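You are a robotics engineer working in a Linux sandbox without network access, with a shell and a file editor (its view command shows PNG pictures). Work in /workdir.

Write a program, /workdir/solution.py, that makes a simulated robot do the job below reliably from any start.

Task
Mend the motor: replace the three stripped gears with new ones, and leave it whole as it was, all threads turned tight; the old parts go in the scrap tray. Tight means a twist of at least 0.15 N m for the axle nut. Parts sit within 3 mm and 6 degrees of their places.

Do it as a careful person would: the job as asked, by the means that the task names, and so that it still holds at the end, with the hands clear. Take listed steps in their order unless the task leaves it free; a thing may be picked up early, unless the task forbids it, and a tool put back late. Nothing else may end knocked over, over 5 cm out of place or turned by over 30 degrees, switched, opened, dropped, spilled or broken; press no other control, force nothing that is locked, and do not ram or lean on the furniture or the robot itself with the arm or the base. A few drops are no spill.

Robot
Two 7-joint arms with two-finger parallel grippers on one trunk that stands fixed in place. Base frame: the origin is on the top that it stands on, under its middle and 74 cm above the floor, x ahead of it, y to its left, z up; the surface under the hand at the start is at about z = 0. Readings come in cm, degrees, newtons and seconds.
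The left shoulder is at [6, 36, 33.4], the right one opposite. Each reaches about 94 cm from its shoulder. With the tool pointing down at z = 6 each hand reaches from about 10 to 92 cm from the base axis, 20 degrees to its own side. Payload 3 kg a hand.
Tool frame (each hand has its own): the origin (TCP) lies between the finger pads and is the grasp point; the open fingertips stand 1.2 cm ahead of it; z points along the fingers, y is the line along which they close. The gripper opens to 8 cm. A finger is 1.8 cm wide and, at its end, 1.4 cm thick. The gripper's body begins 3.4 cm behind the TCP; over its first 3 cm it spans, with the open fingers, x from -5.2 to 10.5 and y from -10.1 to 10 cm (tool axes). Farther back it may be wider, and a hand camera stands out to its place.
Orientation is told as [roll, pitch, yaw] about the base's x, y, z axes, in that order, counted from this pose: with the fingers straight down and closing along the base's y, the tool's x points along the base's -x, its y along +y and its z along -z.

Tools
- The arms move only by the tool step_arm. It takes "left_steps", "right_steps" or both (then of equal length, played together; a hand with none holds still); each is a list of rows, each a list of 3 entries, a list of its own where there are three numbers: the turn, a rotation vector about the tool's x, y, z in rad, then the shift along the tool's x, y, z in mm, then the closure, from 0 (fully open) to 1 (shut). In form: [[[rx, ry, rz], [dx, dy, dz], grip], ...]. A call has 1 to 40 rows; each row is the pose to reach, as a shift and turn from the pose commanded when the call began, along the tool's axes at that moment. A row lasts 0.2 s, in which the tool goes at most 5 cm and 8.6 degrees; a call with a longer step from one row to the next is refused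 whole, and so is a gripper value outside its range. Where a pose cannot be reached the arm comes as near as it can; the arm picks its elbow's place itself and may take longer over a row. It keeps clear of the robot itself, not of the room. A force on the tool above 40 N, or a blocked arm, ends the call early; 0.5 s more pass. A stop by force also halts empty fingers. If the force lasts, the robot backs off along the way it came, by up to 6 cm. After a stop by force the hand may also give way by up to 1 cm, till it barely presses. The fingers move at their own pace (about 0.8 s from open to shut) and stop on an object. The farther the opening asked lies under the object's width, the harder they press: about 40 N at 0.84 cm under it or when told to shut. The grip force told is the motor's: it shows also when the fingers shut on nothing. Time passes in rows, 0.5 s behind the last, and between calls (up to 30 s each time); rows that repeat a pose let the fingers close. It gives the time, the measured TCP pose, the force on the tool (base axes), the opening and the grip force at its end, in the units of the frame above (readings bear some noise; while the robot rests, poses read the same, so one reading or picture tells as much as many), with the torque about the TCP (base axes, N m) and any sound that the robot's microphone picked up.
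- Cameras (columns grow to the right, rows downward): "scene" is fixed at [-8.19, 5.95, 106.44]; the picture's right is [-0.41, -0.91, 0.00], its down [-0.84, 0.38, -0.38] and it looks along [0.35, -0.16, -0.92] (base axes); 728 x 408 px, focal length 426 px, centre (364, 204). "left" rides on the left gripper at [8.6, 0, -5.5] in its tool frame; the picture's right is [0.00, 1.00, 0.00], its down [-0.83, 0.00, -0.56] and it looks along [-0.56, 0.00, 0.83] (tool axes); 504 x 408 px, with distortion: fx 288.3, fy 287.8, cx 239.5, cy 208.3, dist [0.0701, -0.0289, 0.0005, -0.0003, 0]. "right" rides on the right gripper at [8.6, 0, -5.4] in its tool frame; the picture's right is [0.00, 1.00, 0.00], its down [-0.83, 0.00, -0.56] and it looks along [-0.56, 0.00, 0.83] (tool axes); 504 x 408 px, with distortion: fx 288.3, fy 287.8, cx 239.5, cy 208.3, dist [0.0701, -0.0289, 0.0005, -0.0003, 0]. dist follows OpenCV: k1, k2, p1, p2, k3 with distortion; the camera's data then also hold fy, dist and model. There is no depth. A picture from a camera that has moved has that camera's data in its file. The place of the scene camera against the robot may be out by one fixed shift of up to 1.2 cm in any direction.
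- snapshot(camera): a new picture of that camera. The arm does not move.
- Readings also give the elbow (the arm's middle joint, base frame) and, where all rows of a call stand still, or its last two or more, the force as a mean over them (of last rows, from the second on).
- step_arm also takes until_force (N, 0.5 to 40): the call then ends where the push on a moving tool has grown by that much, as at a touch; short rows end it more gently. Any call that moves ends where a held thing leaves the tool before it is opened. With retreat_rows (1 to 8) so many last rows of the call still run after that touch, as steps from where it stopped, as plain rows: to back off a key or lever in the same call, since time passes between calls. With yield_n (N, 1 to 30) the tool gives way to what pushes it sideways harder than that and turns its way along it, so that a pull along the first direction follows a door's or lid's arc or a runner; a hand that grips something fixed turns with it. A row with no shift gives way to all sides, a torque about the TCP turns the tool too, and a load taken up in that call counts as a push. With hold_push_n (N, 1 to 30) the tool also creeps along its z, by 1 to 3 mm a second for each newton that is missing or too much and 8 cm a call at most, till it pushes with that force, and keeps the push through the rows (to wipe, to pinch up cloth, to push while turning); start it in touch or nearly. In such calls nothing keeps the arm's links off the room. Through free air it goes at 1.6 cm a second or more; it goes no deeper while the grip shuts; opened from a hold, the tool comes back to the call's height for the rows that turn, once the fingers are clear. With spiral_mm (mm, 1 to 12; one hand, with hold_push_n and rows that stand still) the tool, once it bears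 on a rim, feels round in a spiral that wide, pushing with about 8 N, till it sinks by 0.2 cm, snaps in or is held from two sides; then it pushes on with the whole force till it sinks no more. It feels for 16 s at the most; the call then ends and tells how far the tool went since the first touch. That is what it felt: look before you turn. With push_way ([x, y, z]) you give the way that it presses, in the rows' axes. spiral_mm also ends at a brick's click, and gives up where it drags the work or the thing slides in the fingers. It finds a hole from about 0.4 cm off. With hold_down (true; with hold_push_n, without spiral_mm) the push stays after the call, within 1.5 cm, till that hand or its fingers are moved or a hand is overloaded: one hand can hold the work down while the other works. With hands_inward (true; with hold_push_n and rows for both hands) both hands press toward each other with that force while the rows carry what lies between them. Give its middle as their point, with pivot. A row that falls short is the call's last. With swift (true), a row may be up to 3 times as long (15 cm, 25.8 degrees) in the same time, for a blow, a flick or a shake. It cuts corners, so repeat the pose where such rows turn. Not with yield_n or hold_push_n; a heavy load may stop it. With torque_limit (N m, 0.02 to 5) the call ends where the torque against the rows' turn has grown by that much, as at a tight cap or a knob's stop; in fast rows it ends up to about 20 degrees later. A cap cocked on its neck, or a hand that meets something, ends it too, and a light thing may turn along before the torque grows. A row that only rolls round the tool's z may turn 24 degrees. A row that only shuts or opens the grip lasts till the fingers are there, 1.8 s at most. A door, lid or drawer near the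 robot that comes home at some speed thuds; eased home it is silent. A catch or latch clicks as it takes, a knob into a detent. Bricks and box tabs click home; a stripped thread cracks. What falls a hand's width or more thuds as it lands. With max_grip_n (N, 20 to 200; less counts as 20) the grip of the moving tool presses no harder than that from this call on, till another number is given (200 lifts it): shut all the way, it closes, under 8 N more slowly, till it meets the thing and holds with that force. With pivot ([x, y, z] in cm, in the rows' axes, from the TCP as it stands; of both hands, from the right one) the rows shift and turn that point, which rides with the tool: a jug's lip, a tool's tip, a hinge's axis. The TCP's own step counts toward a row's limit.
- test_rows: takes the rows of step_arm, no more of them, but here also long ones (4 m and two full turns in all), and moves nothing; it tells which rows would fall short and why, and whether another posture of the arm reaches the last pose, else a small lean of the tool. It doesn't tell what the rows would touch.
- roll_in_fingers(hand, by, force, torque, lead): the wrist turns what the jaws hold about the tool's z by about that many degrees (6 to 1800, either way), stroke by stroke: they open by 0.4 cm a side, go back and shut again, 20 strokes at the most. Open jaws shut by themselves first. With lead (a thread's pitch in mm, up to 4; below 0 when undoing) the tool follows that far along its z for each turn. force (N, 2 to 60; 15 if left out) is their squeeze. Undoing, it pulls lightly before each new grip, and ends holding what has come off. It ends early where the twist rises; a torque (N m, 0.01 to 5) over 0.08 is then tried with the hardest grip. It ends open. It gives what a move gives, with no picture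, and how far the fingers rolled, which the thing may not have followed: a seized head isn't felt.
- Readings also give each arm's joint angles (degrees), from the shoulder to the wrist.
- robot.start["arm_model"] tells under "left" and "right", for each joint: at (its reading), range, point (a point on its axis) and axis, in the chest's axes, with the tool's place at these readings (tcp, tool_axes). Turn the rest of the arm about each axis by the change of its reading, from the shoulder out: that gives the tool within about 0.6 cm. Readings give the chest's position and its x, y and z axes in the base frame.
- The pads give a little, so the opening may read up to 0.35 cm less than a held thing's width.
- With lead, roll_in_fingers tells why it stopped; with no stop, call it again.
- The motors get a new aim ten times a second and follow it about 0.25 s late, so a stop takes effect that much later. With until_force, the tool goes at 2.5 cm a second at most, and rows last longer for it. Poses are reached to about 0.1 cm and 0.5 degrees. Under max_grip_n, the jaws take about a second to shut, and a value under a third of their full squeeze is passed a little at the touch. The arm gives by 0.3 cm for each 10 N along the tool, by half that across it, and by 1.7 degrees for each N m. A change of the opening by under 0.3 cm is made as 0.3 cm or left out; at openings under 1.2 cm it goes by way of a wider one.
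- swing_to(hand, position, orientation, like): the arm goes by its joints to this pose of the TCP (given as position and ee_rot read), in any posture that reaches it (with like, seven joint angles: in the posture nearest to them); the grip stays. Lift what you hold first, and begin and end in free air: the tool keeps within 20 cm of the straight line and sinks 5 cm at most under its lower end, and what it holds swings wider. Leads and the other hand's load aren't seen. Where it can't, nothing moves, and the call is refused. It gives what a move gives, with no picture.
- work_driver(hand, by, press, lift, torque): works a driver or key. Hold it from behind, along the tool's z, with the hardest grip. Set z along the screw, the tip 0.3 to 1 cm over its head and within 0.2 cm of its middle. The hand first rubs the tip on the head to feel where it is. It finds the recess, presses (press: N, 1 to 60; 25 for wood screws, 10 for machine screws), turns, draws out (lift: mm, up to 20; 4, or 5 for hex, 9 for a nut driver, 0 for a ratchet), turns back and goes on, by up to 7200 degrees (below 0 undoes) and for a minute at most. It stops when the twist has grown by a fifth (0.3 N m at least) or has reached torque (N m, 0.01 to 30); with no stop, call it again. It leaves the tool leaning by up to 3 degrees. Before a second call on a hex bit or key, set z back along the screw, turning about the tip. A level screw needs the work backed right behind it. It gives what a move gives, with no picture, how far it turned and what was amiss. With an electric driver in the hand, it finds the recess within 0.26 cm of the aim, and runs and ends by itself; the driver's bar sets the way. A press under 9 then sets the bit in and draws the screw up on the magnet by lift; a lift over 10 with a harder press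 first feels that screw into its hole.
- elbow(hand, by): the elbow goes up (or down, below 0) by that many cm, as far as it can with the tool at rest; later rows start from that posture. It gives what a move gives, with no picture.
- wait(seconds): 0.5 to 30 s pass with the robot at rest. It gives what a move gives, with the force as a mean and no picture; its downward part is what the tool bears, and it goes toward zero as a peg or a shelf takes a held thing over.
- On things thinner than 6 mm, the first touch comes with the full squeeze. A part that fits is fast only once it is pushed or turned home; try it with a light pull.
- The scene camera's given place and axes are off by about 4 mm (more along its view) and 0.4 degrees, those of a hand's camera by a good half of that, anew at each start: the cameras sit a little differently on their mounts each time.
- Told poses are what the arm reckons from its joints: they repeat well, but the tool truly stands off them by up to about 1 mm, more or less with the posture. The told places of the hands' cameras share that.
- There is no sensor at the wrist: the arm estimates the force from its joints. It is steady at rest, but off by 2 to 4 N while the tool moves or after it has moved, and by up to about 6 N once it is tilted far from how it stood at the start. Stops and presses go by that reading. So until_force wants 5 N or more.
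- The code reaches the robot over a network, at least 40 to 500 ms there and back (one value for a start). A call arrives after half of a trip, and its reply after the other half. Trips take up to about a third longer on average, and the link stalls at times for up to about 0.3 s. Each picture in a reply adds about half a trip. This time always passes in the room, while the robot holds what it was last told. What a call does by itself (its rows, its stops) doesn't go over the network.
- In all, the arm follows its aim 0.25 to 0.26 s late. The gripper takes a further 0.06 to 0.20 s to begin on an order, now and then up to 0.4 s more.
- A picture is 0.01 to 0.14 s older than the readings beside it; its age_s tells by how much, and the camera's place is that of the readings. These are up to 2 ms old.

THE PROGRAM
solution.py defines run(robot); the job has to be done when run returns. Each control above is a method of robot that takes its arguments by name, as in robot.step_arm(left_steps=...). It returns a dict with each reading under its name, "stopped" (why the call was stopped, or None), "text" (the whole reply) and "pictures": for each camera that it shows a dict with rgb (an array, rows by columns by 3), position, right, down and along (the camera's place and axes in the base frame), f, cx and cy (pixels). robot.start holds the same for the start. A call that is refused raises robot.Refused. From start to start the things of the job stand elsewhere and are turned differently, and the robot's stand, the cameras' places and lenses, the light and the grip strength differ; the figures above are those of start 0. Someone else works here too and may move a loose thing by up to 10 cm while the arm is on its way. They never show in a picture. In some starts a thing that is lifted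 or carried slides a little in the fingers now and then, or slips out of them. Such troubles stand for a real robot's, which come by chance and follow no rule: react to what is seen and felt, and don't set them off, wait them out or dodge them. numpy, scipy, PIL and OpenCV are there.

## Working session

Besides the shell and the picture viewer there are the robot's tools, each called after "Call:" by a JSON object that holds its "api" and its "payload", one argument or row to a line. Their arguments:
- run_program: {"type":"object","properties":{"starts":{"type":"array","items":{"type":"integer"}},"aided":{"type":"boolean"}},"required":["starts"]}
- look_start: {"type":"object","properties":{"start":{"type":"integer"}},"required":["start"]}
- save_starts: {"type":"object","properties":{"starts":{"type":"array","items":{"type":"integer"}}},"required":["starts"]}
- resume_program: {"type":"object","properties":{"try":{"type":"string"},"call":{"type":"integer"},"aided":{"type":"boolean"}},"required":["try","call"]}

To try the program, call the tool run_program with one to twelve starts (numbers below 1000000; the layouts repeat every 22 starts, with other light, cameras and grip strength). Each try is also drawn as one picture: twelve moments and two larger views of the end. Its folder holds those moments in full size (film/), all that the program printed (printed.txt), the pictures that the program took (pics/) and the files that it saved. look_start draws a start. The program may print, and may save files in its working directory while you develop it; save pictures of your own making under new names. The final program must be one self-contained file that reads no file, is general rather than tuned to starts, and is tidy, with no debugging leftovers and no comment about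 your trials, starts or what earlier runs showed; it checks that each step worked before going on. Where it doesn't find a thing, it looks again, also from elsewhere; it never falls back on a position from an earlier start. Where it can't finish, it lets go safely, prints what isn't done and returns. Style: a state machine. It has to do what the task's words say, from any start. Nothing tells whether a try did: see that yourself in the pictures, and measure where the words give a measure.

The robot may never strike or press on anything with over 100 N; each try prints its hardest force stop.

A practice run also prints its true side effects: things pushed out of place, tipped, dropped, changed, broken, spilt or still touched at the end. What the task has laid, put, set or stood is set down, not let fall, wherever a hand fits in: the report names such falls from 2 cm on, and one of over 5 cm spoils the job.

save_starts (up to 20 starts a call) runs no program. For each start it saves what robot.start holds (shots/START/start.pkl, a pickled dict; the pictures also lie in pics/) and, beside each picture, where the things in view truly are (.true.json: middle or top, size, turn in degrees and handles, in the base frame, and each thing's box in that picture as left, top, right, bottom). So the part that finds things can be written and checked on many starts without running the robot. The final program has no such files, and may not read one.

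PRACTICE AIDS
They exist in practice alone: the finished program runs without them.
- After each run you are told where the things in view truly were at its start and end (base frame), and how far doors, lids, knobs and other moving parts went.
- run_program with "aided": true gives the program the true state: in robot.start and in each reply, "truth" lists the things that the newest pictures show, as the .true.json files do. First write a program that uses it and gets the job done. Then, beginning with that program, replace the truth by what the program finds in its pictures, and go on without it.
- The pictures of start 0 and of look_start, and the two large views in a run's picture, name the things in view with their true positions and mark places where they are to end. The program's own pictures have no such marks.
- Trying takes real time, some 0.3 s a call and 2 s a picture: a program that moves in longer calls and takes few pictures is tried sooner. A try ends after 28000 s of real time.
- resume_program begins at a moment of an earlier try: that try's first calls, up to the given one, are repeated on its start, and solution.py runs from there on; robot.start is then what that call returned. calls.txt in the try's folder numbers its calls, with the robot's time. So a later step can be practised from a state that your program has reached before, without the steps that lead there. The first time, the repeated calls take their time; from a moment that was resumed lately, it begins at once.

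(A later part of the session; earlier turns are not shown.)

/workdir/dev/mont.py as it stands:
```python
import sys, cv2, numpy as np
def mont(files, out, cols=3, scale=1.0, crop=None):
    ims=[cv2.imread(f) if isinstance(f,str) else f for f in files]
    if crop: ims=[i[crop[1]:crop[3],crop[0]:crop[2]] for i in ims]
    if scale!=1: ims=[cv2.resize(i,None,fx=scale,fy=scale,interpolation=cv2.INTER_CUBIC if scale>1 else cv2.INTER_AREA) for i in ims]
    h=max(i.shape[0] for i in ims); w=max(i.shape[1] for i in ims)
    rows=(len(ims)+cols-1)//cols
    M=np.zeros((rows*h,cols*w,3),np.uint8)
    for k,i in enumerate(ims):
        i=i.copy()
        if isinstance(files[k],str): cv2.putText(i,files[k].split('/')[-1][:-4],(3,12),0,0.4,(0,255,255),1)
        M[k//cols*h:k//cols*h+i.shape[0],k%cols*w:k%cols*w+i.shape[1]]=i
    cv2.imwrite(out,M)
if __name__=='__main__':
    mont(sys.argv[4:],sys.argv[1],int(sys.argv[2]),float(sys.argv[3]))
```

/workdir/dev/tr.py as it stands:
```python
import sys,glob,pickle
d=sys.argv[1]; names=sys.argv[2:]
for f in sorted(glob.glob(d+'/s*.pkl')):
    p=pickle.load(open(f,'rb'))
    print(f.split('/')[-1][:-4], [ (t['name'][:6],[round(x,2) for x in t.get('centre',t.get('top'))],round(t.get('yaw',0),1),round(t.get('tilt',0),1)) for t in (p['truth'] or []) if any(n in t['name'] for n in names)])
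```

```bash
cd /workdir && cat src/c_eyes.py; cat dev/mk423.py; cat build.sh; cat dev/sum.sh; cat dev/lg.sh
```

```text
# ---------------------------------------------------------------- edge models

def circle(radius, z, centre=(0, 0), count=None):
    """Points on an edge, each with the edge's direction there."""
    count = count or int(np.clip(24 * radius, 16, 90))
    angles = np.arange(count) * 360 / count
    return np.c_[centre + radius * heading(angles), np.full(count, z), heading(angles + 90), np.zeros(count)]


def segment(start, end, count):
    start, change = np.array(start, float), np.subtract(end, start)
    points = start + np.outer((np.arange(count) + 0.5) / count, change)
    return np.c_[points, np.tile(change / np.linalg.norm(change), (count, 1))]


def around(count, *edges):
    """The edges, mirrored about the x axis and repeated evenly round the z axis."""
    edges = np.vstack(edges)
    edges = np.vstack([edges, edges * [1, -1, 1, 1, -1, 1]]).reshape(-1, 3)
    turns = Rotation.from_euler('z', np.arange(count) * 360 / count, degrees=True).as_matrix()
    return np.vstack([(edges @ turn.T).reshape(-1, 6) for turn in turns])


def rectangle(corners, count):
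    return np.vstack([segment(a, b, count) for a, b in zip(corners, np.roll(corners, 1, 0))])


def shell_rims():
    return [circle(6.94, 5.52), circle(6.11, 6.27), circle(5.91, SHELL_DECK), circle(1.71, 8.0),
            around(18, circle(0.15, 5.52, (6.56, 0), 8)[:4])]


class Shape:
    """What a thing looks like: its edges, the colour of a face, the cylinders that hide edges,
    the likeness that is enough to know it by, its rough outline where that differs,
    and how far it may take on the colours of what it mirrors."""

    def __init__(self, edges, period, colour, face, solids=(), enough=0.35, rough=None, sheen=0.0):
        self.edges, self.period, self.solids, self.enough = np.vstack(edges), period, solids, enough
        self.colour, self.face, self.sheen = colour, face[:, :3], sheen
        self.radius = distance(self.edges, [0, 0]).max()
        self.rough = Shape(rough, 0, colour, face, solids, enough=0.65) if rough else self


def gear_shape(colour):
    bearing_rings = [circle(radius, 1.2, count=24) for radius in (0.4, 0.61, 0.93, 1.1)]
    teeth = around(GEAR_TEETH, segment([1.88, 0.13, 1.2], [2.15, 0.06, 1.2], 2))
    return Shape([*bearing_rings, teeth], TOOTH, colour, circle(1.5, 1.2, count=8), [(1.8, 0, 1.12)],
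                 rough=[circle(1.98, 1.2, count=32), circle(1.02, 1.2, count=32)])


SHELL_SOLIDS = ((6.05, 0, 6.25), (6.85, 5.25, 5.4), (1.62, 6, 7.9))
HEX_CORNER, HEX_FLAT = np.array([1.12, 0]), 0.97 * heading(30)
SHAPES = {
    NUT: Shape([circle(0.63, 1.2, count=24), circle(1.25, 0.23),
                around(6, segment([*HEX_CORNER, 1.2], [*HEX_FLAT, 1.2], 3), segment([*HEX_CORNER, 0.26], [*HEX_CORNER, 1.2], 2),
                       segment([*HEX_CORNER, 0.26], [*HEX_FLAT, 0.26], 2))],
               60, 'grey', circle(0.8, 1.2, count=8), [(0.88, 0, 1.12)], enough=0.3),
    SPACER: Shape([circle(1.09, 1.3), circle(0.65, 1.3, count=24), circle(1.09, 0)],
                  0, 'red', circle(0.87, 1.3, count=8), [(1.07, 0, 1.22)], enough=0.5),
    SHELL: Shape([*shell_rims(), circle(0.62, 8.0)], 20, 'grey', circle(4, 6.5, count=8), SHELL_SOLIDS),
    PLATE: Shape([circle(1.45, 1.4), circle(0.65, 1.4, count=24),
                  around(3, circle(0.89, 0.27, (PIN_CIRCLE, 0), 20)[:5], circle(0.45, 0.27, (PIN_CIRCLE, 0), 12)[:6],
                         segment([1.1, 1.31, 0.27], [3.45, 0.89, 0.27], 8))],
                 120, 'grey', circle(1.05, 1.4, count=8), [(1.43, 0, 1.32)]),
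    OLD_GEAR: gear_shape('orange'),
    NEW_GEAR: gear_shape('grey')}


def all_round(kind, underside, solids):
    """A part's shape with the edges of its underside too."""
    shape = SHAPES[kind]
    inside = np.c_[shape.face[:, :2], np.full(len(shape.face), kind.height / 2)]
    return Shape([shape.edges, *underside], shape.period, shape.colour, inside, solids, enough=0.3, sheen=0.9 * (kind is NUT))


GEAR_UNDERSIDE = [SHAPES[NEW_GEAR].edges * [1, 1, 0, 1, 1, 1]]
ALL_ROUND = {
    NUT: all_round(NUT, [circle(1.25, 0), circle(0.63, 0, count=24)], [(0.88, 0.08, 1.12), (1.15, 0.05, 0.18)]),
    SPACER: all_round(SPACER, [circle(0.65, 0, count=24)], [(1.05, 0.08, 1.22)]),
    SHELL: all_round(SHELL, [], SHELL_SOLIDS),
    PLATE: all_round(PLATE, [circle(0.65, 0, count=24)], [(1.4, 0.08, 1.32)]),
    OLD_GEAR: all_round(OLD_GEAR, GEAR_UNDERSIDE, [(2.1, 0.08, 1.1)]),
    NEW_GEAR: all_round(NEW_GEAR, GEAR_UNDERSIDE, [(2.1, 0.08, 1.1)])}
CLOSED_MOTOR = Shape([*shell_rims(), circle(1.07, 8.0), circle(1.25, 9.45)], 20, 'grey', circle(4, 6.5, count=8),
                     SHELL_SOLIDS + ((1.03, 8, 9.3), (1.2, 9.35, 9.42), (0.9, 9.3, 10.45), (0.55, 10, 10.8)))
ROUND_PIN = [circle(radius, z, (PIN_CIRCLE, 0), 24)[:12] for radius, z in ((0.38, 10.18), (0.61, 9.5), (0.93, 9.5))]
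OPEN_MOTOR = Shape([circle(4.6, 8.28), circle(5.05, 7.0), circle(5.96, 5.18), circle(0.48, 15.84), around(3, *ROUND_PIN)],
                   120, 'grey', circle(3.8, 8.3, count=8), [(4.55, 7, 8.2), (5.0, 5, 6.9), (0.55, 8, 15.7)], enough=0.25)
CORNERS = np.array([[1, 1], [1, -1], [-1, -1], [-1, 1]])


def tray_rim(inset, count):
    return rectangle(np.c_[CORNERS * (TRAY_SIZE / 2 - inset), np.full(4, TRAY_RIM)], count)


TRAY_FACE = np.vstack([tray_rim(0.6, 4), circle(5.5, TRAY_RIM, count=8)])
TRAY = Shape([tray_rim(0, 20)], 180, 'red', TRAY_FACE, enough=0.5)
NEAR_TRAY = Shape([tray_rim(0, 20), tray_rim(0.3, 20)], 180, 'red', TRAY_FACE, enough=0.5)
LEAFLET = Shape([rectangle([[x, y * LEAFLET_WIDTH / 2, LEAFLET_SLOPE * x]
                            for x, y in (CORNERS + [1, 0]) * [LEAFLET_HEIGHT / LEAFLET_SLOPE / 2, 1]], 20)],
                360, 'grey', segment([3, -18, 3 * LEAFLET_SLOPE], [3, 18, 3 * LEAFLET_SLOPE], 8))


# ---------------------------------------------------------------- pictures

def sample(image, pixels):
    flat = pixels.reshape(-1, 2).astype(np.float32)
    padded = np.resize(flat, (len(flat) // 1000 + 1, 1000, 2))
    values = cv2.remap(image, padded, None, cv2.INTER_LINEAR, borderMode=cv2.BORDER_REPLICATE)
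    return values.reshape(-1, *image.shape[2:])[:len(flat)].reshape(pixels.shape[:-1] + image.shape[2:])


def edge_field(image, blur):
    """For each pixel, a vector at twice the gradient's angle, of length near 1 on a clear edge."""
    smooth = cv2.GaussianBlur(image, (0, 0), blur)
    level = cv2.GaussianBlur(image.mean(2), (0, 0), 2 * blur)[..., None] + 25
    across, down = (cv2.Sobel(smooth, cv2.CV_32F, *order) * blur / (8 * level) for order in ((1, 0), (0, 1)))
    field = np.dstack([(across ** 2 - down ** 2).mean(2), 2 * (across * down).mean(2)])
    return field / (np.linalg.norm(field, axis=2, keepdims=True) + 0.03 ** 2)


def colour_maps(image):
    """Where the picture shows each of the colours that tell the things apart."""
    red, green, blue = np.moveaxis(np.log(cv2.GaussianBlur(image, (0, 0), 0.8) + 3), -1, 0)
    warmth, greenness = red - green, green - (red + blue) / 2
    table = (greenness > 0.075) & (warmth < 0.02)
    maps = {'table': table, 'red': warmth > 0.55, 'orange': (warmth > 0.15) & (warmth < 0.65),
            'grey': ~table & (abs(warmth - 0.03) < 0.2)}
    return {name: where.astype(np.float32) for name, where in maps.items()}


class View:
    """A picture from a hand's camera."""

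    def __init__(self, arm):
        picture = arm.robot.snapshot(camera=arm.name)['pictures'][arm.name]
        self.arm, self.hand, self.yaw, self.opening = arm, frame(arm.pose), arm.pose[5], arm.width
        self.image = picture['rgb'].astype(np.float32)
        self.told = np.eye(4)
        self.told[:3, :3] = np.transpose([picture[key] for key in ('right', 'down', 'along')])
        self.told[:3, 3] = carried(self.hand, arm.camera_place)
        self.focus = np.array([picture['f'], picture.get('fy', picture['f'])])
        self.centre = np.array([picture['cx'], picture['cy']])
        self.lens = picture.get('dist', np.zeros(5))
        self.colours, self.fields = colour_maps(self.image / self.colour_cast()), {}

    def colour_cast(self):
        """The gains of red, green and blue, as the open fingers have shown them in this camera's pictures."""
        if self.opening > FULL_OPENING - 1:
            links = [[-0.9, side * (self.opening / 2 + 0.35 + 0.55 * z), z] for side in (-1, 1) for z in (1.0, 1.3, 1.6)]
            greys = sample(self.image, self.pixels(carried(self.hand, np.array(links)))) + 1
            self.arm.greys += list(greys / greys[:, 1:2])
        return np.median(self.arm.greys, 0)

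    @property
    def camera(self):
        return self.told @ frame(self.arm.mount)

    def pixels(self, points):
        camera = self.camera
        seen = (points - camera[:3, 3]) @ camera[:3, :3]
        x, y = np.moveaxis(np.clip(seen[..., :2] / np.maximum(seen[..., 2:], 0.1), -1.2, 1.2), -1, 0)
        k1, k2, p1, p2, k3 = self.lens
        r2 = x * x + y * y
        gain = 1 + r2 * (k1 + r2 * (k2 + r2 * k3))
        return self.centre + self.focus * np.stack([x * gain + 2 * p1 * x * y + p2 * (r2 + 2 * x * x),
                                                    y * gain + 2 * p2 * x * y + p1 * (r2 + 2 * y * y)], -1)

    def scale(self, point):
        """Pixels to the cm at that point."""
        return self.focus[0] / np.linalg.norm(point[:3] - self.camera[:3, 3])

    def within(self, pixels, border=3):
        return np.all((pixels > border) & (pixels < np.array(self.image.shape[1::-1]) - 1 - border), -1)

    def shows(self, points, solids=()):
        """Which points lie in the picture and behind neither the fingers nor a (pose, cylinder)."""
        eye = self.camera[:3, 3]
        in_hand = carried(np.linalg.inv(self.hand), np.vstack([eye, points]))
        depth = np.linspace(-1.2, 3.3, 16)
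        share = (depth - in_hand[0, 2]) / np.minimum(in_hand[1:, 2:] - in_hand[0, 2], -0.01)
        x, y = (in_hand[0, k] + share * (in_hand[1:, k, None] - in_hand[0, k]) for k in (0, 1))
        flare = np.maximum(depth - 0.8, 0)
        outward = abs(y) - self.opening / 2
        hidden = ((share < 1) & (abs(x) < 1.05 + 0.2 * flare) & (outward > 0.3 * flare - 0.15)
                  & (outward < 1.6 + 0.9 * flare)).any(1)
        rays = (eye - points) / np.linalg.norm(eye - points, axis=1, keepdims=True)
        for pose, (radius, bottom, top) in solids:
            along = points[:, None] + rays[:, None] * np.geomspace(0.12, 14, 40)[:, None]
            inside = carried(np.linalg.inv(frame(pose)), along)
            hidden |= ((distance(inside, [0, 0]) < radius) & (inside[..., 2] > bottom) & (inside[..., 2] < top)).any(1)
        return self.within(self.pixels(points)) & ~hidden

    def visible(self, shape, pose, solids=()):
        own = [(pose, solid) for solid in shape.solids]
        return shape.edges[self.shows(carried(frame(pose), shape.edges[:, :3]), own + list(solids))]

    def coloured(self, colour, points):
        pixels = self.pixels(points)
        return np.where(self.within(pixels), sample(self.colours[colour], pixels), 0.4)

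    def tint(self, shape, face):
        """How well the colour at the points of a face suits the shape, up to 1."""
        return shape.sheen + (1 - shape.sheen) * self.coloured(shape.colour, face).mean(-1)

    def trace(self, edges, pose, shifts=0.0):
        """The edges' pixels and normals in the picture."""
        matrix = frame(pose)
        points = carried(matrix, edges[:, :3]) + shifts
        pixels = self.pixels(points)
        tangents = self.pixels(points + 0.01 * edges[:, 3:] @ matrix[:3, :3].T) - pixels
        normals = tangents[..., ::-1] * [1, -1]
        return pixels, normals / (np.linalg.norm(normals, axis=-1, keepdims=True) + 1e-9)

    def match(self, edges, pose, shifts=0.0, blur=1.0):
        """How well the edges lie on the picture's, up to 1, for each shift of the pose."""
        if blur not in self.fields:
            self.fields[blur] = edge_field(self.image, blur)
        pixels, normals = self.trace(edges, pose, shifts)
        field, (x, y) = sample(self.fields[blur], pixels), np.moveaxis(normals, -1, 0)
        agreement = (field[..., 0] * (x * x - y * y) + field[..., 1] * 2 * x * y) * self.within(pixels)
        return agreement.sum(-1) / max(len(edges), 1)

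    def nearest_edges(self, pixels, normals, reach):
        """How far along each normal the picture's edge lies, and how clear it is."""
        steps = np.arange(-reach - 2, reach + 2.1, 0.5)
        lines = pixels[:, None] + steps[:, None] * normals[:, None]
        sideways = normals[:, None, ::-1] * [1, -1]
        colours = sum(sample(self.image, lines + k * sideways) for k in (-0.7, 0, 0.7)) / 3
        slopes = np.linalg.norm(ndimage.gaussian_filter1d(colours, 1.3, axis=1, order=1), axis=2)
        peaks = (slopes >= np.roll(slopes, 1, 1)) & (slopes >= np.roll(slopes, -1, 1)) & (abs(steps) <= reach)
        clarity = peaks * slopes / (slopes + 0.04 * (colours.mean((1, 2))[:, None] + 25))
        best = np.clip((clarity * np.exp(-0.5 * (steps / reach) ** 2)).argmax(1), 1, len(steps) - 2)
        before, peak, after = (slopes[np.arange(len(best)), best + k] for k in (-1, 0, 1))
        offsets = steps[best] + 0.25 * (after - before) / np.maximum(2 * peak - before - after, 1e-3)
        return offsets, clarity[np.arange(len(best)), best] ** 2


# ---------------------------------------------------------------- fitting models to pictures

LYING = (1, 1, 0.005, 0.05, 0.05, 3)     # spreads of x, y, z, roll, pitch and yaw
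HELD = (1, 1, 0.2, 3, 3, 3)
TUMBLED = (1, 1, 1, 15, 15, 15)
MOUNT_SPREAD = (0.25, 0.25, 0.5, 0.3, 0.3, 0.3)


def refine(views, shape, pose, spread, solids=(), reaches=(3, 2, 2, 1.5), with_mount=False):
    """Moves a model onto the pictures' edges, within the given spread of each of its six numbers.
    With with_mount, the camera's place on its mount is found along with it."""
    arm = views[0].arm
    spread = np.r_[spread, MOUNT_SPREAD if with_mount else ()]
    values = np.r_[pose, arm.mount]
    expected = np.r_[pose, np.zeros(6)][:len(spread)]
    seen = [view.visible(shape, pose, solids) for view in views]

    def traces(values):
        arm.mount = values[6:]
        return [view.trace(edges, values[:6]) for view, edges in zip(views, seen)]

    if min(map(len, seen)) < 10:
        return pose
    for reach in reaches:
        now = traces(values)
        offsets, clarity = np.hstack([view.nearest_edges(*trace, reach) for view, trace in zip(views, now)])
        pixels, normals = np.concatenate(now, 1)
        slopes = np.transpose([((np.concatenate(traces(values + 0.01 * unit), 1)[0] - pixels) * normals).sum(1) * 100
                               for unit in np.eye(12)[:len(spread)]]) * spread
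        change, away = np.zeros(len(spread)), (values[:len(spread)] - expected) / spread
        for _ in range(5):
            weights = clarity / (1 + ((offsets - slopes @ change) / (0.3 * reach)) ** 2)
            change = np.linalg.solve(slopes.T * weights @ slopes + np.eye(len(spread)), slopes.T * weights @ offsets - away)
< truncated lines 273-305 >
...t len(shifts):
        return []
    edges = shape.edges[np.linspace(0, len(shape.edges) - 1, 48).astype(int)]
    turn = min(turn, shape.period / 2)
    poses = [turned(guess, by) for by in np.arange(-turn, turn + 0.1, 4.5)]
    scores = np.array([view.match(edges, pose, shifts, blur)
                       * view.coloured(shape.colour, carried(frame(pose), shape.face) + shifts).mean(1) for pose in poses])
    found, best = [], scores.max(0)
    while len(found) < 8 and best.max() > max(0.1, 0.5 * scores.max()):
        k = best.argmax()
        found.append(poses[scores[:, k].argmax()] + np.r_[shifts[k, 0], 0, 0, 0])
        best[distance(shifts[:, 0], shifts[k, 0]) < 0.3 * shape.radius] = 0
    return found


def nudged(view, shape, pose, solids):
    """The best pose within a few pixels, at any turn of a finely repeating shape."""
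    edges, scale = view.visible(shape, pose, solids), view.scale(pose)
    shifts = level_shifts(3.3 / scale, 0.8 / scale)
    turn = shape.period / 2 if shape.period <= 20 else 3
    poses = [turned(pose, by) for by in np.arange(-turn, turn + 0.01, np.degrees(1.2 / (shape.radius * scale)))]
    scores = np.array([view.match(edges, option, shifts) for option in poses])
    k, n = np.unravel_index(scores.argmax(), scores.shape)
    return poses[k] + np.r_[shifts[n, 0], 0, 0, 0]


def locate(view, shape, guess, reach, solids=(), turn=180.0, spread=LYING):
    """The (likeness, pose) of what looks like the shape within reach of a guess, the best first."""
    blur = max(1.4, round(shape.radius * view.scale(guess) / 25, 1))
    found = []
    for pose in candidates(view, shape.rough, guess, reach, turn, blur):
        pose = refine([view], shape.rough, pose, spread, solids, reaches=(2 * blur, blur + 1))
        fine = shape if view.scale(pose) > 10 else shape.rough
        pose = refine([view], fine, nudged(view, fine, pose, solids), spread, solids, reaches=(2, 1.5))
        score = likeness(view, fine, pose, solids)
        if score > fine.enough:
            found.append((score, pose))
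    return distinct(found, shape.radius)


def likeliest(found):
    """The entry with the highest likeness."""
    return max(found, key=lambda entry: entry[0])


def distinct(found, apart):
    found = sorted(found, key=lambda entry: -entry[0])
    return [(score, pose) for k, (score, pose) in enumerate(found)
            if all(distance(pose, better) > apart for _, better in found[:k])]


def fit_mount(views, shape, guess, depth):
    """Fits a thing's pose and the camera's mount, beginning with the camera so far ahead of its told place."""
    arm = views[0].arm
    arm.mount = np.array([0, 0, depth, 0, 0, 0])
    places, shifts = [], level_shifts(0.5, 0.05)
    for view in views:
        found = candidates(view, shape, guess, 2.5, 0, blur=3.0) or [guess]
        scores = view.match(view.visible(shape, found[0])[::2], found[0], shifts, blur=2.0)
        places += list(found[0][:2] + shifts[scores.argmax(), 0, :2])
    turns = np.vstack([np.c_[np.eye(2), view.hand[:2, :2]] for view in views])
    place, offset = np.linalg.lstsq(turns, places, rcond=None)[0].reshape(2, 2)
    arm.mount[:3] -= (views[0].hand[:3, :2] @ offset) @ views[0].told[:3, :3]
    pose = refine(views, shape, np.r_[place, guess[2:]], LYING, reaches=(5, 4, 3), with_mount=True)
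    return sum(likeness(view, shape, pose) for view in views), pose, arm.mount


def calibrate(views, shape, guess):
    """Finds how the camera sits on its mount from views of one thing from several sides, and gives its pose."""
    fits = [fit_mount(views, shape, guess, depth) for depth in np.linspace(-1.05, 1.05, 7)]
    _, pose, views[0].arm.mount = likeliest(fits)
    pose = max((turned(pose, by) for by in np.arange(0, shape.period, 0.5)),
               key=lambda option: sum(likeness(view, shape, option) for view in views))
    return refine(views, shape, pose, LYING, with_mount=True)


def open_motor(views, guess):
    """The pose of the open motor near a guess, from two opposite views of it; None unless they agree."""
    poses = []
    for view in views:
        found = [hit for by in range(-12, 13, 4) for hit in locate(view, OPEN_MOTOR, turned(guess, by), 3, turn=0)]
        poses += [likeliest(found)[1]] if found else []
    print('  . CORE', [pose - guess for pose in poses])  # dev
    agreed = len(poses) == 2 and distance(*poses) < 0.45 and abs(poses[0][5] - poses[1][5]) < 3
    return np.mean(poses, 0) if agreed else None


def in_fingers(view, kind, guess):
    """The pose of a held part, which may have slid or tipped in the fingers; None if it isn't there.
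    Of poses that fit about equally well, the one that asks for the least slide is taken."""
    shape = SHAPES[kind]
    starts = [guess] if slant(frame(guess)) < 4 else [guess, kind.level_at(kind.middle(guess), guess[5])]
    found = [(score - 0.2 * np.linalg.norm(kind.middle(pose) - kind.middle(guess)), pose)
             for start, sunk in product(starts, (0, 0.35, 0.7))
             for score, pose in locate(view, shape, raised(start, -sunk), 0.6, spread=HELD)]
    if not found:
        return None
    pose = likeliest(found)[1]
    if kind is SHELL:
        pose[5] = guess[5] + wrap(pose[5] - guess[5], shape.period)
    if abs(pose[2] - guess[2]) > 0.15 or np.linalg.norm(pose[3:5] - guess[3:5]) > 2.5:
        return pose
    return refine([view], shape, np.r_[pose[:2], guess[2:5], pose[5]], LYING)


def on_post(view, kind, home, solids):
    """The pose of a part that is on its axle or pin, at any height; None if it isn't there."""
    found = []
    for z in np.arange(kind.seat, kind.entry + 0.5, 0.5):
        for score, pose in locate(view, SHAPES[kind], at_height(home, z), 0.4, solids):
            ray = pose[:3] + [0, 0, kind.height] - view.camera[:3, 3]
            pose[:3] += ray * ((home - pose)[:2] @ ray[:2]) / (ray[:2] @ ray[:2])
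            if distance(pose, home) < 0.3 and abs(pose[2] - z) < 0.6:
                found.append((score, pose))
    return likeliest(found)[1] if found else None


def patches(view, kind, guess, reach):
    """The (contrast, place) of patches of a part's size and colour, at the guess's height, the best first."""
    shifts = level_shifts(reach, 0.25 * kind.radius)
    shifts = shifts[view.within(view.pixels(guess[:3] + shifts[:, 0]))]
    inner, outer = (view.coloured(SHAPES[kind].colour, guess[:3] + circle(share * kind.radius, 0, count=12)[:, :3] + shifts).mean(1)
                    for share in (0.6, 1.7))
    contrast = inner - outer
    found = [(contrast[k], guess[:3] + shifts[k, 0]) for k in np.argsort(-contrast)[:150] if contrast[k] > 0.45]
    return [hit for hit in distinct(found, kind.radius) if view.shows(hit[1][None])[0]]


def tray_floor_round(view, place):
    """Whether the view shows the tray's floor round a gear at that place."""
    ring = circle(2.8, TRAY_FLOOR, place[:2])[:, :3]
    ring = ring[view.shows(ring)]
    return (view.coloured('red', ring) - 2 * view.coloured('table', ring)).sum() > 0.25 * len(ring)


def slants(kind):
    """The angles from the upright near which a part may come to rest."""
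    return (0, 20, 40, 65, 90) if kind.reversible else (0, 20, 45, 107, 180) if kind is NUT else (0, 20)


def attitudes(kind, middle, tip):
    """Poses with the given middle that cover the ways in which a part may lie at that slant."""
    for way in np.linspace(0, 360, 1 + int(20 * np.sin(np.radians(tip)) ** 0.7), endpoint=False):
        for spin in {NUT: (0, 30), PLATE: range(0, 120, 15)}.get(kind, (0,)):
            turn = Rotation.from_euler('ZXZ', [way, tip, spin], degrees=True)
            yield np.r_[middle - turn.apply([0, 0, kind.height / 2]), turn.as_euler('xyz', degrees=True)]


def tumbled(views, kind, middle, solids=(), toward=None):
    """The likeness and pose of a part that lies any way up near a point, from several views of it.
    It may also lie some way along the line from there toward the camera that saw the point."""
    shape, step = ALL_ROUND[kind], max(0.2, 0.07 * kind.radius)
    span = step * np.arange(-7, 8)
    shifts = np.stack(np.meshgrid(span, span, span if toward is None else np.arange(span[0], 3.5, step)), -1).reshape(-1, 1, 3)
    if toward is not None:
        shifts[..., :2] += shifts[..., 2:] * (toward - middle)[:2] / (toward - middle)[2]
        shifts = shifts[middle[2] + shifts[:, 0, 2] > 0.3]
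    blur = round(step * views[0].scale(middle) * 0.6, 1)

    def best_shifted(pose):
        colour = np.mean([view.tint(shape, carried(frame(pose), shape.face) + shifts) for view in views], 0)
        resting = abs(kind.lowest(pose) + shifts[:, 0, 2] - middle[2] + kind.height / 2) < step
        likely = np.argsort(-colour - 0.5 * resting)[:1100]
        seen = [view.visible(shape, pose, solids) for view in views]
        scores = colour[likely] * sum(view.match(edges[::1 + len(edges) // 50], pose, shifts[likely], blur)
                                      for view, edges in zip(views, seen))
        return -scores.max(), pose + np.r_[shifts[likely[scores.argmax()], 0], 0, 0, 0]

    def fitted(pose):
        pose = refine(views, shape, pose, TUMBLED, solids, reaches=(2 * blur, 3, 3))
        spun = [pose_of(frame(pose) @ frame(pose_at([0, 0], 0, spin))) for spin in np.linspace(0, shape.period, 9)]
        pose = max(spun, key=lambda option: sum(likeness(view, shape, option, solids) for view in views))
        pose = refine(views, shape, pose, TUMBLED, solids, reaches=(3, 2, 1.5))
        return np.mean([uniqueness(view, shape, pose, solids) for view in views]), pose

    found = [fitted(pose) for tip in slants(kind)
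             for pose in cheapest_first(map(best_shifted, attitudes(kind, middle, tip)))[:3 if tip < 90 else 6]]
    found += [fitted(kind.level_at(place)) for place in (middle, kind.middle(likeliest(found)[1]))]
    score, pose = likeliest(found)
    if kind.reversible and slant(frame(pose)) > 90:
        pose = pose_of(frame(pose) @ frame(np.array([0, 0, kind.height, 180, 0, 0])))
    return score, pose


def lettering(view, shell):
    """The fine light marks on the shell's top, by radius and by degree of the shell's own angle."""
    radii, angles = np.meshgrid(np.arange(2.6, 5.6, 0.1), np.arange(360), indexing='ij')
    points = carried(frame(shell), np.dstack([radii[..., None] * heading(angles), np.full(radii.shape, SHELL_DECK)]))
    grey = sample(view.image.mean(2), view.pixels(points))
    marks = np.clip(cv2.morphologyEx(np.log(grey + 10), cv2.MORPH_TOPHAT, np.ones((5, 5))) - 0.15, 0, 0.3)
    seen = view.shows(points.reshape(-1, 3), [(shell, (2.0, 6, 8.3)), (shell, (1.5, 8, 11.2))]).reshape(radii.shape)
    return ndimage.gaussian_filter(marks * seen, 1.5, mode=('nearest', 'wrap'))


def by_lettering(view, shell, known):
    """The shell's pose with the one of its eighteen like yaws at which the lettering lies as known."""
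    marks = lettering(view, shell)
    return turned(shell, max(range(-180, 180, 20), key=lambda by: (np.roll(marks, -by, 1) * known).sum()))


class Bench:
    """The bare table, as far as some pictures show it."""
    CORNER, CELLS = np.array([-10, -100]), (110, 200)

    def __init__(self, views):
        cells = np.indices(self.CELLS).reshape(2, -1).T
        points = np.c_[cells + self.CORNER, np.zeros(len(cells))]
        bare = np.any([view.coloured('table', points) > 0.5 for view in views], 0).reshape(self.CELLS)
        bare = ndimage.binary_opening(bare, iterations=2)
        self.map = ndimage.distance_transform_edt(bare) - ndimage.distance_transform_edt(~bare)
        self.far_edge = np.median([np.nonzero(line)[0].max() for line in bare.T if line.any()]) + self.CORNER[0]

    def room(self, points):
        cells = np.clip(np.round(points[..., :2] - self.CORNER).astype(int), 0, np.array(self.CELLS) - 1)
        return self.map[cells[..., 0], cells[..., 1]]

    def clutter(self, points):
        """The gap to whatever covers the table, taken to be twice as high as it is far from bare table."""
        return self.room(points) + 0.5 * points[..., 2]

    def wall(self, points):
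        return self.far_edge - points[..., 0]
from fj import *
import base64,zlib,subprocess
j,v,ns=fjob('049_start423')
d=dict(axle=j.axle,mount=j.arm.mount,leaflet=j.leaflet,tray=j.tray,pegs=j.pegs,map=j.bench.map.astype('f2'),edge=j.bench.far_edge,home=j.shell.home)
blob=base64.b64encode(zlib.compress(pickle.dumps(d))).decode()
subprocess.run(['/workdir/build.sh','dev'])
open('/workdir/solution.py','a').write('''
import base64, zlib
def _run(robot):
    d=_pk.loads(zlib.decompress(base64.b64decode("%s")))
    a=robot._r.snapshot(camera='left'); b=robot._r.snapshot(camera='right'); st=dict(robot.start); st['pictures']={**a['pictures'],**b['pictures']}; robot.start=st
    j=Job(robot); j.axle,j.arm.mount,j.leaflet,j.tray,j.pegs=d['axle'],d['mount'],d['leaflet'],d['tray'],d['pegs']
    j.bench=Bench.__new__(Bench); j.bench.map=d['map'].astype(float); j.bench.far_edge=d['edge']; j.surveyed=True
    for p in (j.nut,j.spacer,j.shell,j.plate): p.in_motor=False
    j.shell.pose=pose_at([39.9,26],0); j.plate.home=pose_at(j.axle,9.6,180); j.shell.home=j.nut.home=j.spacer.home=d['home']
    for k in range(3):
        out=180+120*k; j.old[k].pose=j.old[k].home=j.new[k].home=pose_at(j.axle+PIN_CIRCLE*heading(out),8.3,out)
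    g=j.old[0]; g.in_motor=False; g.fallen=True; g.pose=raised(g.home,2); j.moves=[(g,j.scrap)]; j.unchecked=[]
    state=j.search
    j.sweep=lambda near, f=j.sweep: islice(f(near), 1)
    while state: state=j.attempt(state) if j.setbacks<=5 else None
_Log.__init__.__defaults__=None
_init=_Log.__init__
def _i(self,robot):
    class F: start={'pictures':{'scene':{'rgb':np.zeros(3)}}}; Refused=robot.Refused
    _init(self,F); self._r=robot; self.start=robot.start; self.last=dict(robot.start)
_Log.__init__=_i
''' % blob)
#!/bin/bash
# usage: build.sh dev|final
cd /workdir
python - $1 <<'P'
import sys
files=['src/a_head.py','src/b_arm.py','src/c_eyes.py','src/d_job.py']+(['dev/devwrap.py'] if sys.argv[1]=='dev' else [])
text='\n\n\n'.join(open(f).read().strip('\n') for f in files)+'\n'
if sys.argv[1]=='final': text=''.join(l for l in text.splitlines(True) if not l.rstrip().endswith('# dev'))
open('/workdir/solution.py','w').write(text)
P
python -m py_compile solution.py
#!/bin/bash
# sum.sh runprefix : the notable lines of each log
for d in runs/$1*; do echo "== $d $(grep -c '^STATE' $d/log.txt) states, t=$(grep '^  # ' $d/log.txt | tail -1 | awk '{print $3}')"; awk '/^STATE/{s=$2" "$3} /^  # /{n=$2} !/^(  #|   pic|   test|STATE|  \.|SPIRAL)/{print "  ["n" "s"] "$0}' $d/log.txt | sed 's/np.float64//g' | cut -c1-${2:-170}; done
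#!/bin/bash
# lg.sh run from to
awk -v a=$2 -v b=$3 '/^  # /{n=$2} n>=a && n<=b' runs/$1/log.txt | grep -v '^   test' | sed "s/{'until_force': \([0-9]*\)}/uf\1/; s/stopped in row//; s/ (left hand)//; s/ (right hand)//; s/np.float64//g; s/\\['stops so far.*//" | cut -c1-${4:-170}
```

```bash
cd /workdir && ls -d runs/053* runs/052* && bash dev/lg.sh $(basename $(ls -d runs/053*)) 0 400 200 | head -80; ls runs/053*/pics | head -50
```

```text
runs/052_start423
runs/053_start423
STATE search stripped gear
  # 1 468.8 r2 elbow {'by': 15} [14.98,-8.01,21.17] [-0.1,0.1,-119.9] [0.1,0.1,0.4] 8.0 [64.1,-6.2,14.5,145.4,2.4,40.8,-43.2]  
  # 3 470.7 r4   [15.2,-7.95,21.18] [0.4,-0.1,-119.9] [-1.3,-0.7,0.7] 8.0 [63.9,-6.3,14.4,145.7,2.1,40.1,-43.3]  
   pic s000_search_stripped (call 4)
  # 5 472.4 r6 elbow {'by': 15} [15.2,-7.95,21.18] [0.4,-0.1,-119.9] [-1.4,-0.7,0.6] 8.0 [63.9,-6.3,14.4,145.7,2.1,40.1,-43.3]  
  # 7 476.7 r8   [15.15,-7.94,21.17] [-0.1,-0.1,149.6] [0.6,0.5,-0.1] 8.0 [68.0,-6.1,10.3,145.4,1.7,40.8,-133.5]  
   pic s001_search_stripped (call 8)
  # 10 482.6 r12   [15.17,-7.9,21.26] [0.0,-0.2,-64.5] [0.2,1.2,-0.4] 8.0 [56.7,-6.8,21.7,145.7,3.8,40.5,10.9]  
  # 11 484.6 r13   [15.18,-7.96,21.14] [-0.1,0.2,-29.9] [-0.8,-0.9,-0.8] 8.0 [53.9,-6.6,24.5,145.4,4.4,40.7,45.0]  
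   pic s002_search_stripped (call 12)
  # 13 486.7 r16 elbow {'by': 15} [15.18,-7.96,21.14] [-0.1,0.2,-30.0] [-0.7,-0.9,-0.7] 8.0 [53.9,-6.5,24.5,145.4,4.4,40.7,44.9]  
  # 15 489.3 r18   [11.28,-7.89,22.05] [0.2,0.0,-0.1] [1.2,0.5,0.6] 8.0 [60.4,-8.8,23.0,146.2,5.0,42.2,79.3]  
   pic s003_search_stripped (call 16)
  # 17 492.1 r22 elbow {'by': 15} [11.29,-7.89,22.05] [0.2,0.0,-0.2] [1.1,0.3,0.3] 8.0 [60.4,-8.8,23.0,146.2,5.0,42.2,79.3]  
  # 19 494.2 r24   [10.87,-7.26,16.72] [-0.3,0.1,0.1] [-0.3,-0.8,-0.1] 8.0 [59.5,-2.5,24.3,149.6,2.1,32.4,82.1]  
   pic s004_search_stripped (call 20)
  # 21 495.8 r25 elbow {'by': 15} [10.86,-7.23,16.72] [-0.3,0.1,0.1] [0.0,-0.7,0.0] 8.0 [59.5,-2.5,24.3,149.7,2.2,32.4,82.0]  
  # 23 499.5 r28   [11.19,-6.76,20.67] [0.2,-0.1,-59.9] [1.7,0.7,0.5] 8.0 [61.2,-9.0,22.3,149.0,5.0,39.3,19.6]  
   pic s005_search_stripped (call 24)
  . EXAMINE [11.43 -7.17 10.1 ] 0.42324484305515075 [  11.82   -7.78    9.75   35.09  -13.84 -130.29]
FOUND [  11.82   -7.78    9.75   35.09  -13.84 -130.29]
STATE level_gear stripped gear
  # 25 505.5 r37 elbow {'by': 15} [11.21,-6.77,20.67] [0.2,-0.1,-59.8] [1.7,0.6,0.6] 8.0 [61.2,-8.9,22.3,149.0,5.0,39.4,19.6]  
  # 27 511.6 r41   [11.61,-7.47,18.59] [-0.2,-0.2,172.3] [-2.5,0.8,-0.4] 1.97 [70.7,-4.4,12.1,148.3,1.9,36.3,-106.5]  
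  # 28 512.5 r41   [11.64,-7.44,16.34] [0.0,0.0,172.4] [-0.2,-0.3,-0.6] 1.97 [70.3,-1.2,12.3,149.1,0.4,32.1,-105.3]  
  # 29 513.7 r42   [11.66,-7.46,14.06] [0.0,0.0,172.5] [2.7,0.4,-1.4] 1.97 [70.0,2.4,12.4,149.3,-1.1,28.3,-104.1]  
  # 30 516.3 r44  uf6 [11.62,-7.54,13.51] [0.1,0.1,172.4] [0.7,0.0,-0.1] 1.97 [70.0,3.4,12.4,149.3,-1.6,27.3,-103.7] STOP  9: touch 
  # 31 517.9 r46   [11.66,-7.43,19.22] [0.1,0.1,172.4] [-0.1,-0.6,-0.8] 1.97 [69.7,-5.5,13.1,148.4,2.0,36.9,-106.4]  
STATE search stripped gear
  # 32 519.0 r46 elbow {'by': 15} [11.66,-7.44,19.2] [0.1,0.0,172.4] [0.1,-0.5,-0.5] 1.97 [69.7,-5.4,13.1,148.4,2.0,36.9,-106.4]  
  # 34 522.5 r49   [15.16,-7.93,21.16] [0.1,-0.1,-119.8] [-0.7,-1.1,-0.3] 7.95 [61.8,-6.4,16.6,145.6,2.8,40.5,-43.6]  
   pic s006_search_stripped (call 35)
  # 36 524.2 r51 elbow {'by': 15} [15.16,-7.93,21.16] [0.1,0.0,-119.8] [-0.5,-1.2,0.0] 7.95 [61.8,-6.4,16.6,145.6,2.8,40.5,-43.6]  
  # 38 528.5 r55   [15.13,-7.95,21.2] [0.0,0.0,149.7] [0.7,-1.1,-0.9] 7.95 [66.2,-6.2,12.2,145.5,2.0,40.6,-133.6]  
   pic s007_search_stripped (call 39)
  # 40 529.9 r56 elbow {'by': 15} [15.13,-7.95,21.21] [0.0,0.0,149.7] [0.7,-1.0,-0.8] 7.95 [66.2,-6.2,12.2,145.5,2.0,40.6,-133.5]  
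  # 42 535.6 r61   [15.16,-7.93,21.16] [0.0,0.1,-64.4] [0.7,-1.4,0.5] 7.95 [55.0,-6.6,23.5,145.4,4.0,40.7,10.9]  
  # 43 537.5 r63   [15.17,-7.93,21.25] [0.1,0.0,-29.8] [0.6,0.1,-1.6] 7.95 [57.4,-6.6,21.1,145.4,3.6,40.8,45.8]  
   pic s008_search_stripped (call 44)
  # 45 539.6 r65 elbow {'by': 15} [15.17,-7.93,21.25] [0.1,0.0,-29.9] [0.6,0.1,-1.6] 7.95 [57.3,-6.6,21.1,145.4,3.6,40.9,45.7]  
  # 47 542.3 r67   [11.29,-7.75,21.97] [-0.2,0.1,-0.2] [0.0,-1.2,-1.4] 7.95 [57.9,-9.3,25.5,146.7,6.1,41.7,78.4]  
   pic s009_search_stripped (call 48)
  # 49 545.1 r71 elbow {'by': 15} [11.3,-7.76,21.97] [-0.2,0.0,-0.3] [0.0,-1.2,-1.3] 7.95 [57.9,-9.3,25.5,146.7,6.1,41.7,78.3]  
  # 51 547.2 r73   [10.95,-7.22,16.69] [0.1,0.1,0.3] [-1.2,-0.1,-0.6] 7.95 [56.8,-2.4,26.9,149.5,2.2,32.8,82.1]  
   pic s010_search_stripped (call 52)
  # 53 548.9 r75 elbow {'by': 15} [10.97,-7.21,16.71] [0.0,0.1,0.3] [-1.2,-0.3,-0.7] 7.95 [56.8,-2.5,26.9,149.5,2.2,32.7,82.1]  
  # 55 552.6 r77   [11.14,-6.79,20.73] [0.1,-0.2,-60.2] [0.0,-0.7,0.2] 7.95 [59.5,-9.2,24.2,149.0,5.6,39.4,18.9]  
   pic s011_search_stripped (call 56)
  . EXAMINE [11.42 -7.2  10.1 ] 0.4612763036094919 [  11.78   -7.81    9.76   34.7   -15.86 -131.52]
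FOUND [  11.78   -7.81    9.76   34.7   -15.86 -131.52]
STATE level_gear stripped gear
  # 57 560.4 r88 elbow {'by': 15} [11.15,-6.8,20.73] [0.1,-0.1,-60.1] [0.0,-0.7,0.3] 7.95 [59.5,-9.2,24.2,149.0,5.6,39.5,18.9]  
  # 59 566.6 r92   [11.66,-7.46,18.64] [-0.2,-0.3,172.5] [0.1,-0.4,1.4] 2.0 [69.3,-4.5,13.4,148.2,2.1,36.4,-106.5]  
  # 60 567.5 r93   [11.56,-7.47,16.34] [0.1,0.1,172.6] [-1.2,-1.1,-0.8] 2.0 [69.0,-1.2,13.8,149.1,0.5,32.0,-105.1]  
  # 61 568.7 r94   [11.65,-7.44,14.05] [0.1,0.1,173.1] [1.4,0.0,0.9] 2.0 [68.7,2.4,13.8,149.4,-1.3,28.1,-103.4]  
  # 62 571.6 r97  uf6 [11.59,-7.55,13.47] [0.5,0.2,173.1] [-0.2,0.8,2.5] 2.0 [68.6,3.4,13.8,149.5,-2.0,26.7,-102.7] STOP  11: touch 
  # 63 573.1 r98   [11.55,-7.51,19.14] [0.1,-0.1,172.6] [-1.4,-0.3,-3.1] 2.0 [68.3,-5.3,14.6,148.2,2.5,36.8,-106.6]  
STATE search stripped gear
  # 64 574.2 r99 elbow {'by': 15} [11.56,-7.52,19.12] [0.1,-0.1,172.6] [-1.6,-0.4,-3.1] 2.0 [68.3,-5.2,14.6,148.2,2.5,36.8,-106.5]  
  # 66 577.7 r102   [15.25,-7.95,21.23] [-0.2,0.1,-119.9] [-1.1,-0.7,-0.5] 7.97 [60.4,-6.3,17.9,145.3,3.0,40.9,-44.0]  
   pic s012_search_stripped (call 67)
  # 68 579.5 r104 elbow {'by': 15} [15.25,-7.94,21.23] [-0.2,0.1,-119.9] [-0.9,-0.5,-0.6] 7.97 [60.4,-6.3,17.9,145.3,3.0,40.9,-44.0]  
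  # 70 583.8 r107   [15.13,-7.98,21.2] [-0.2,0.2,150.1] [1.3,1.4,0.0] 7.97 [64.9,-6.2,13.6,145.5,1.8,40.7,-132.9]  
   pic s013_search_stripped (call 71)
  # 72 585.3 r109 elbow {'by': 15} [15.13,-7.98,21.2] [-0.2,0.2,150.2] [1.1,1.5,0.2] 7.97 [64.8,-6.2,13.6,145.5,1.8,40.7,-132.8]  
  # 74 590.7 r113   [15.14,-7.93,21.21] [-0.1,0.1,-64.7] [0.8,-0.9,0.1] 7.97 [53.9,-6.7,24.6,145.5,4.5,40.8,10.2]  
  # 75 592.7 r114   [15.14,-7.94,21.17] [0.0,-0.1,-30.0] [0.3,-0.4,1.0] 7.97 [51.0,-6.9,27.5,145.6,4.8,40.6,44.8]  
   pic s014_search_stripped (call 76)
  # 77 594.6 r117 elbow {'by': 15} [15.14,-7.95,21.18] [0.0,-0.1,-30.1] [0.3,-0.5,1.1] 7.97 [51.0,-6.9,27.5,145.6,4.8,40.6,44.7]  
  # 79 597.3 r118   [11.55,-7.36,22.0] [0.0,-0.2,-59.9] [0.6,0.5,0.5] 7.97 [61.2,-9.7,21.8,147.4,5.3,41.7,18.9]  
   pic s015_search_stripped (call 80)
  # 81 600.0 r123 elbow {'by': 15} [11.55,-7.37,22.0] [0.0,-0.1,-59.8] [0.5,0.6,0.4] 7.97 [61.2,-9.7,21.8,147.3,5.3,41.7,19.0]  
  # 83 603.6 r126   [10.9,-7.17,16.74] [0.0,0.3,0.0] [-0.8,-0.7,0.0] 7.97 [55.1,-2.6,28.6,149.6,2.8,32.7,81.4]  
   pic s016_search_stripped (call 84)
  # 85 605.4 r128 elbow {'by': 15} [10.92,-7.16,16.74] [0.0,0.3,0.0] [-0.8,-0.7,0.3] 7.97 [55.1,-2.6,28.6,149.6,2.8,32.7,81.3]  
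  # 87 609.0 r130   [11.13,-6.68,20.68] [0.4,-0.2,-60.1] [-0.1,0.7,-0.3] 7.97 [57.7,-9.5,26.1,149.2,5.7,39.4,19.0]  
   pic s017_search_stripped (call 88)
  . EXAMINE [11.41 -7.16 10.1 ] 0.4709183182448392 [  11.74   -7.84    9.81   35.11  -16.24 -132.14]
FOUND [  11.74   -7.84    9.81   35.11  -16.24 -132.14]
STATE level_gear stripped gear
184_left.json
184_left.png
185_right.json
185_right.png
189_left.json
189_left.png
193_left.json
193_left.png
197_left.json
197_left.png
202_left.json
202_left.png
206_left.json
206_left.png
210_left.json
210_left.png
222_left.json
222_left.png
226_left.json
226_left.png
231_left.json
231_left.png
235_left.json
235_left.png
240_left.json
240_left.png
244_left.json
244_left.png
256_left.json
256_left.png
260_left.json
260_left.png
265_left.json
265_left.png
269_left.json
269_left.png
273_left.json
273_left.png
278_left.json
278_left.png
289_left.json
289_left.png
294_left.json
294_left.png
299_left.json
299_left.png
303_left.json
303_left.png
307_left.json
307_left.png
```

```bash
cd /workdir && python3 dev/mont.py v/m.png 3 1.0 runs/053_start423/pics/{189,193,197,202,206,210}_left.png; python3 dev/tr.py runs/053_start423 stripped | head
```

```text
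s000_search_stripped [('stripp', [11.5, -7.6, 10.5], -176.0, 42), ('stripp', [16.7, -10.9, 8.9], -60.0, 0), ('stripp', [16.7, -5.1, 8.9], 60.0, 0)]
s001_search_stripped [('stripp', [11.5, -7.6, 10.5], -176.0, 42), ('stripp', [16.7, -10.9, 8.9], -60.0, 0), ('stripp', [16.7, -5.1, 8.9], 60.0, 0)]
s002_search_stripped [('stripp', [11.5, -7.6, 10.5], -176.0, 42), ('stripp', [16.7, -10.9, 8.9], -60.0, 0), ('stripp', [16.7, -5.1, 8.9], 60.0, 0)]
s003_search_stripped [('stripp', [11.5, -7.6, 10.5], -176.0, 42), ('stripp', [16.7, -10.9, 8.9], -60.0, 0), ('stripp', [16.7, -5.1, 8.9], 60.0, 0)]
s004_search_stripped [('stripp', [11.5, -7.6, 10.5], -176.0, 42), ('stripp', [16.7, -10.9, 8.9], -60.0, 0), ('stripp', [16.7, -5.1, 8.9], 60.0, 0)]
s005_search_stripped [('stripp', [11.5, -7.6, 10.5], -176.0, 42), ('stripp', [16.7, -10.9, 8.9], -60.0, 0), ('stripp', [16.7, -5.1, 8.9], 60.0, 0)]
s006_search_stripped [('stripp', [11.5, -7.6, 10.5], -176.0, 40), ('stripp', [16.7, -10.9, 8.9], -60.0, 0), ('stripp', [16.7, -5.1, 8.9], 60.0, 0)]
s007_search_stripped [('stripp', [11.5, -7.6, 10.5], -176.0, 40), ('stripp', [16.7, -10.9, 8.9], -60.0, 0), ('stripp', [16.7, -5.1, 8.9], 60.0, 0)]
s008_search_stripped [('stripp', [11.5, -7.6, 10.5], -176.0, 40), ('stripp', [16.7, -10.9, 8.9], -60.0, 0), ('stripp', [16.7, -5.1, 8.9], 60.0, 0)]
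s009_search_stripped [('stripp', [11.5, -7.6, 10.5], -176.0, 40), ('stripp', [16.7, -10.9, 8.9], -60.0, 0), ('stripp', [16.7, -5.1, 8.9], 60.0, 0)]
```

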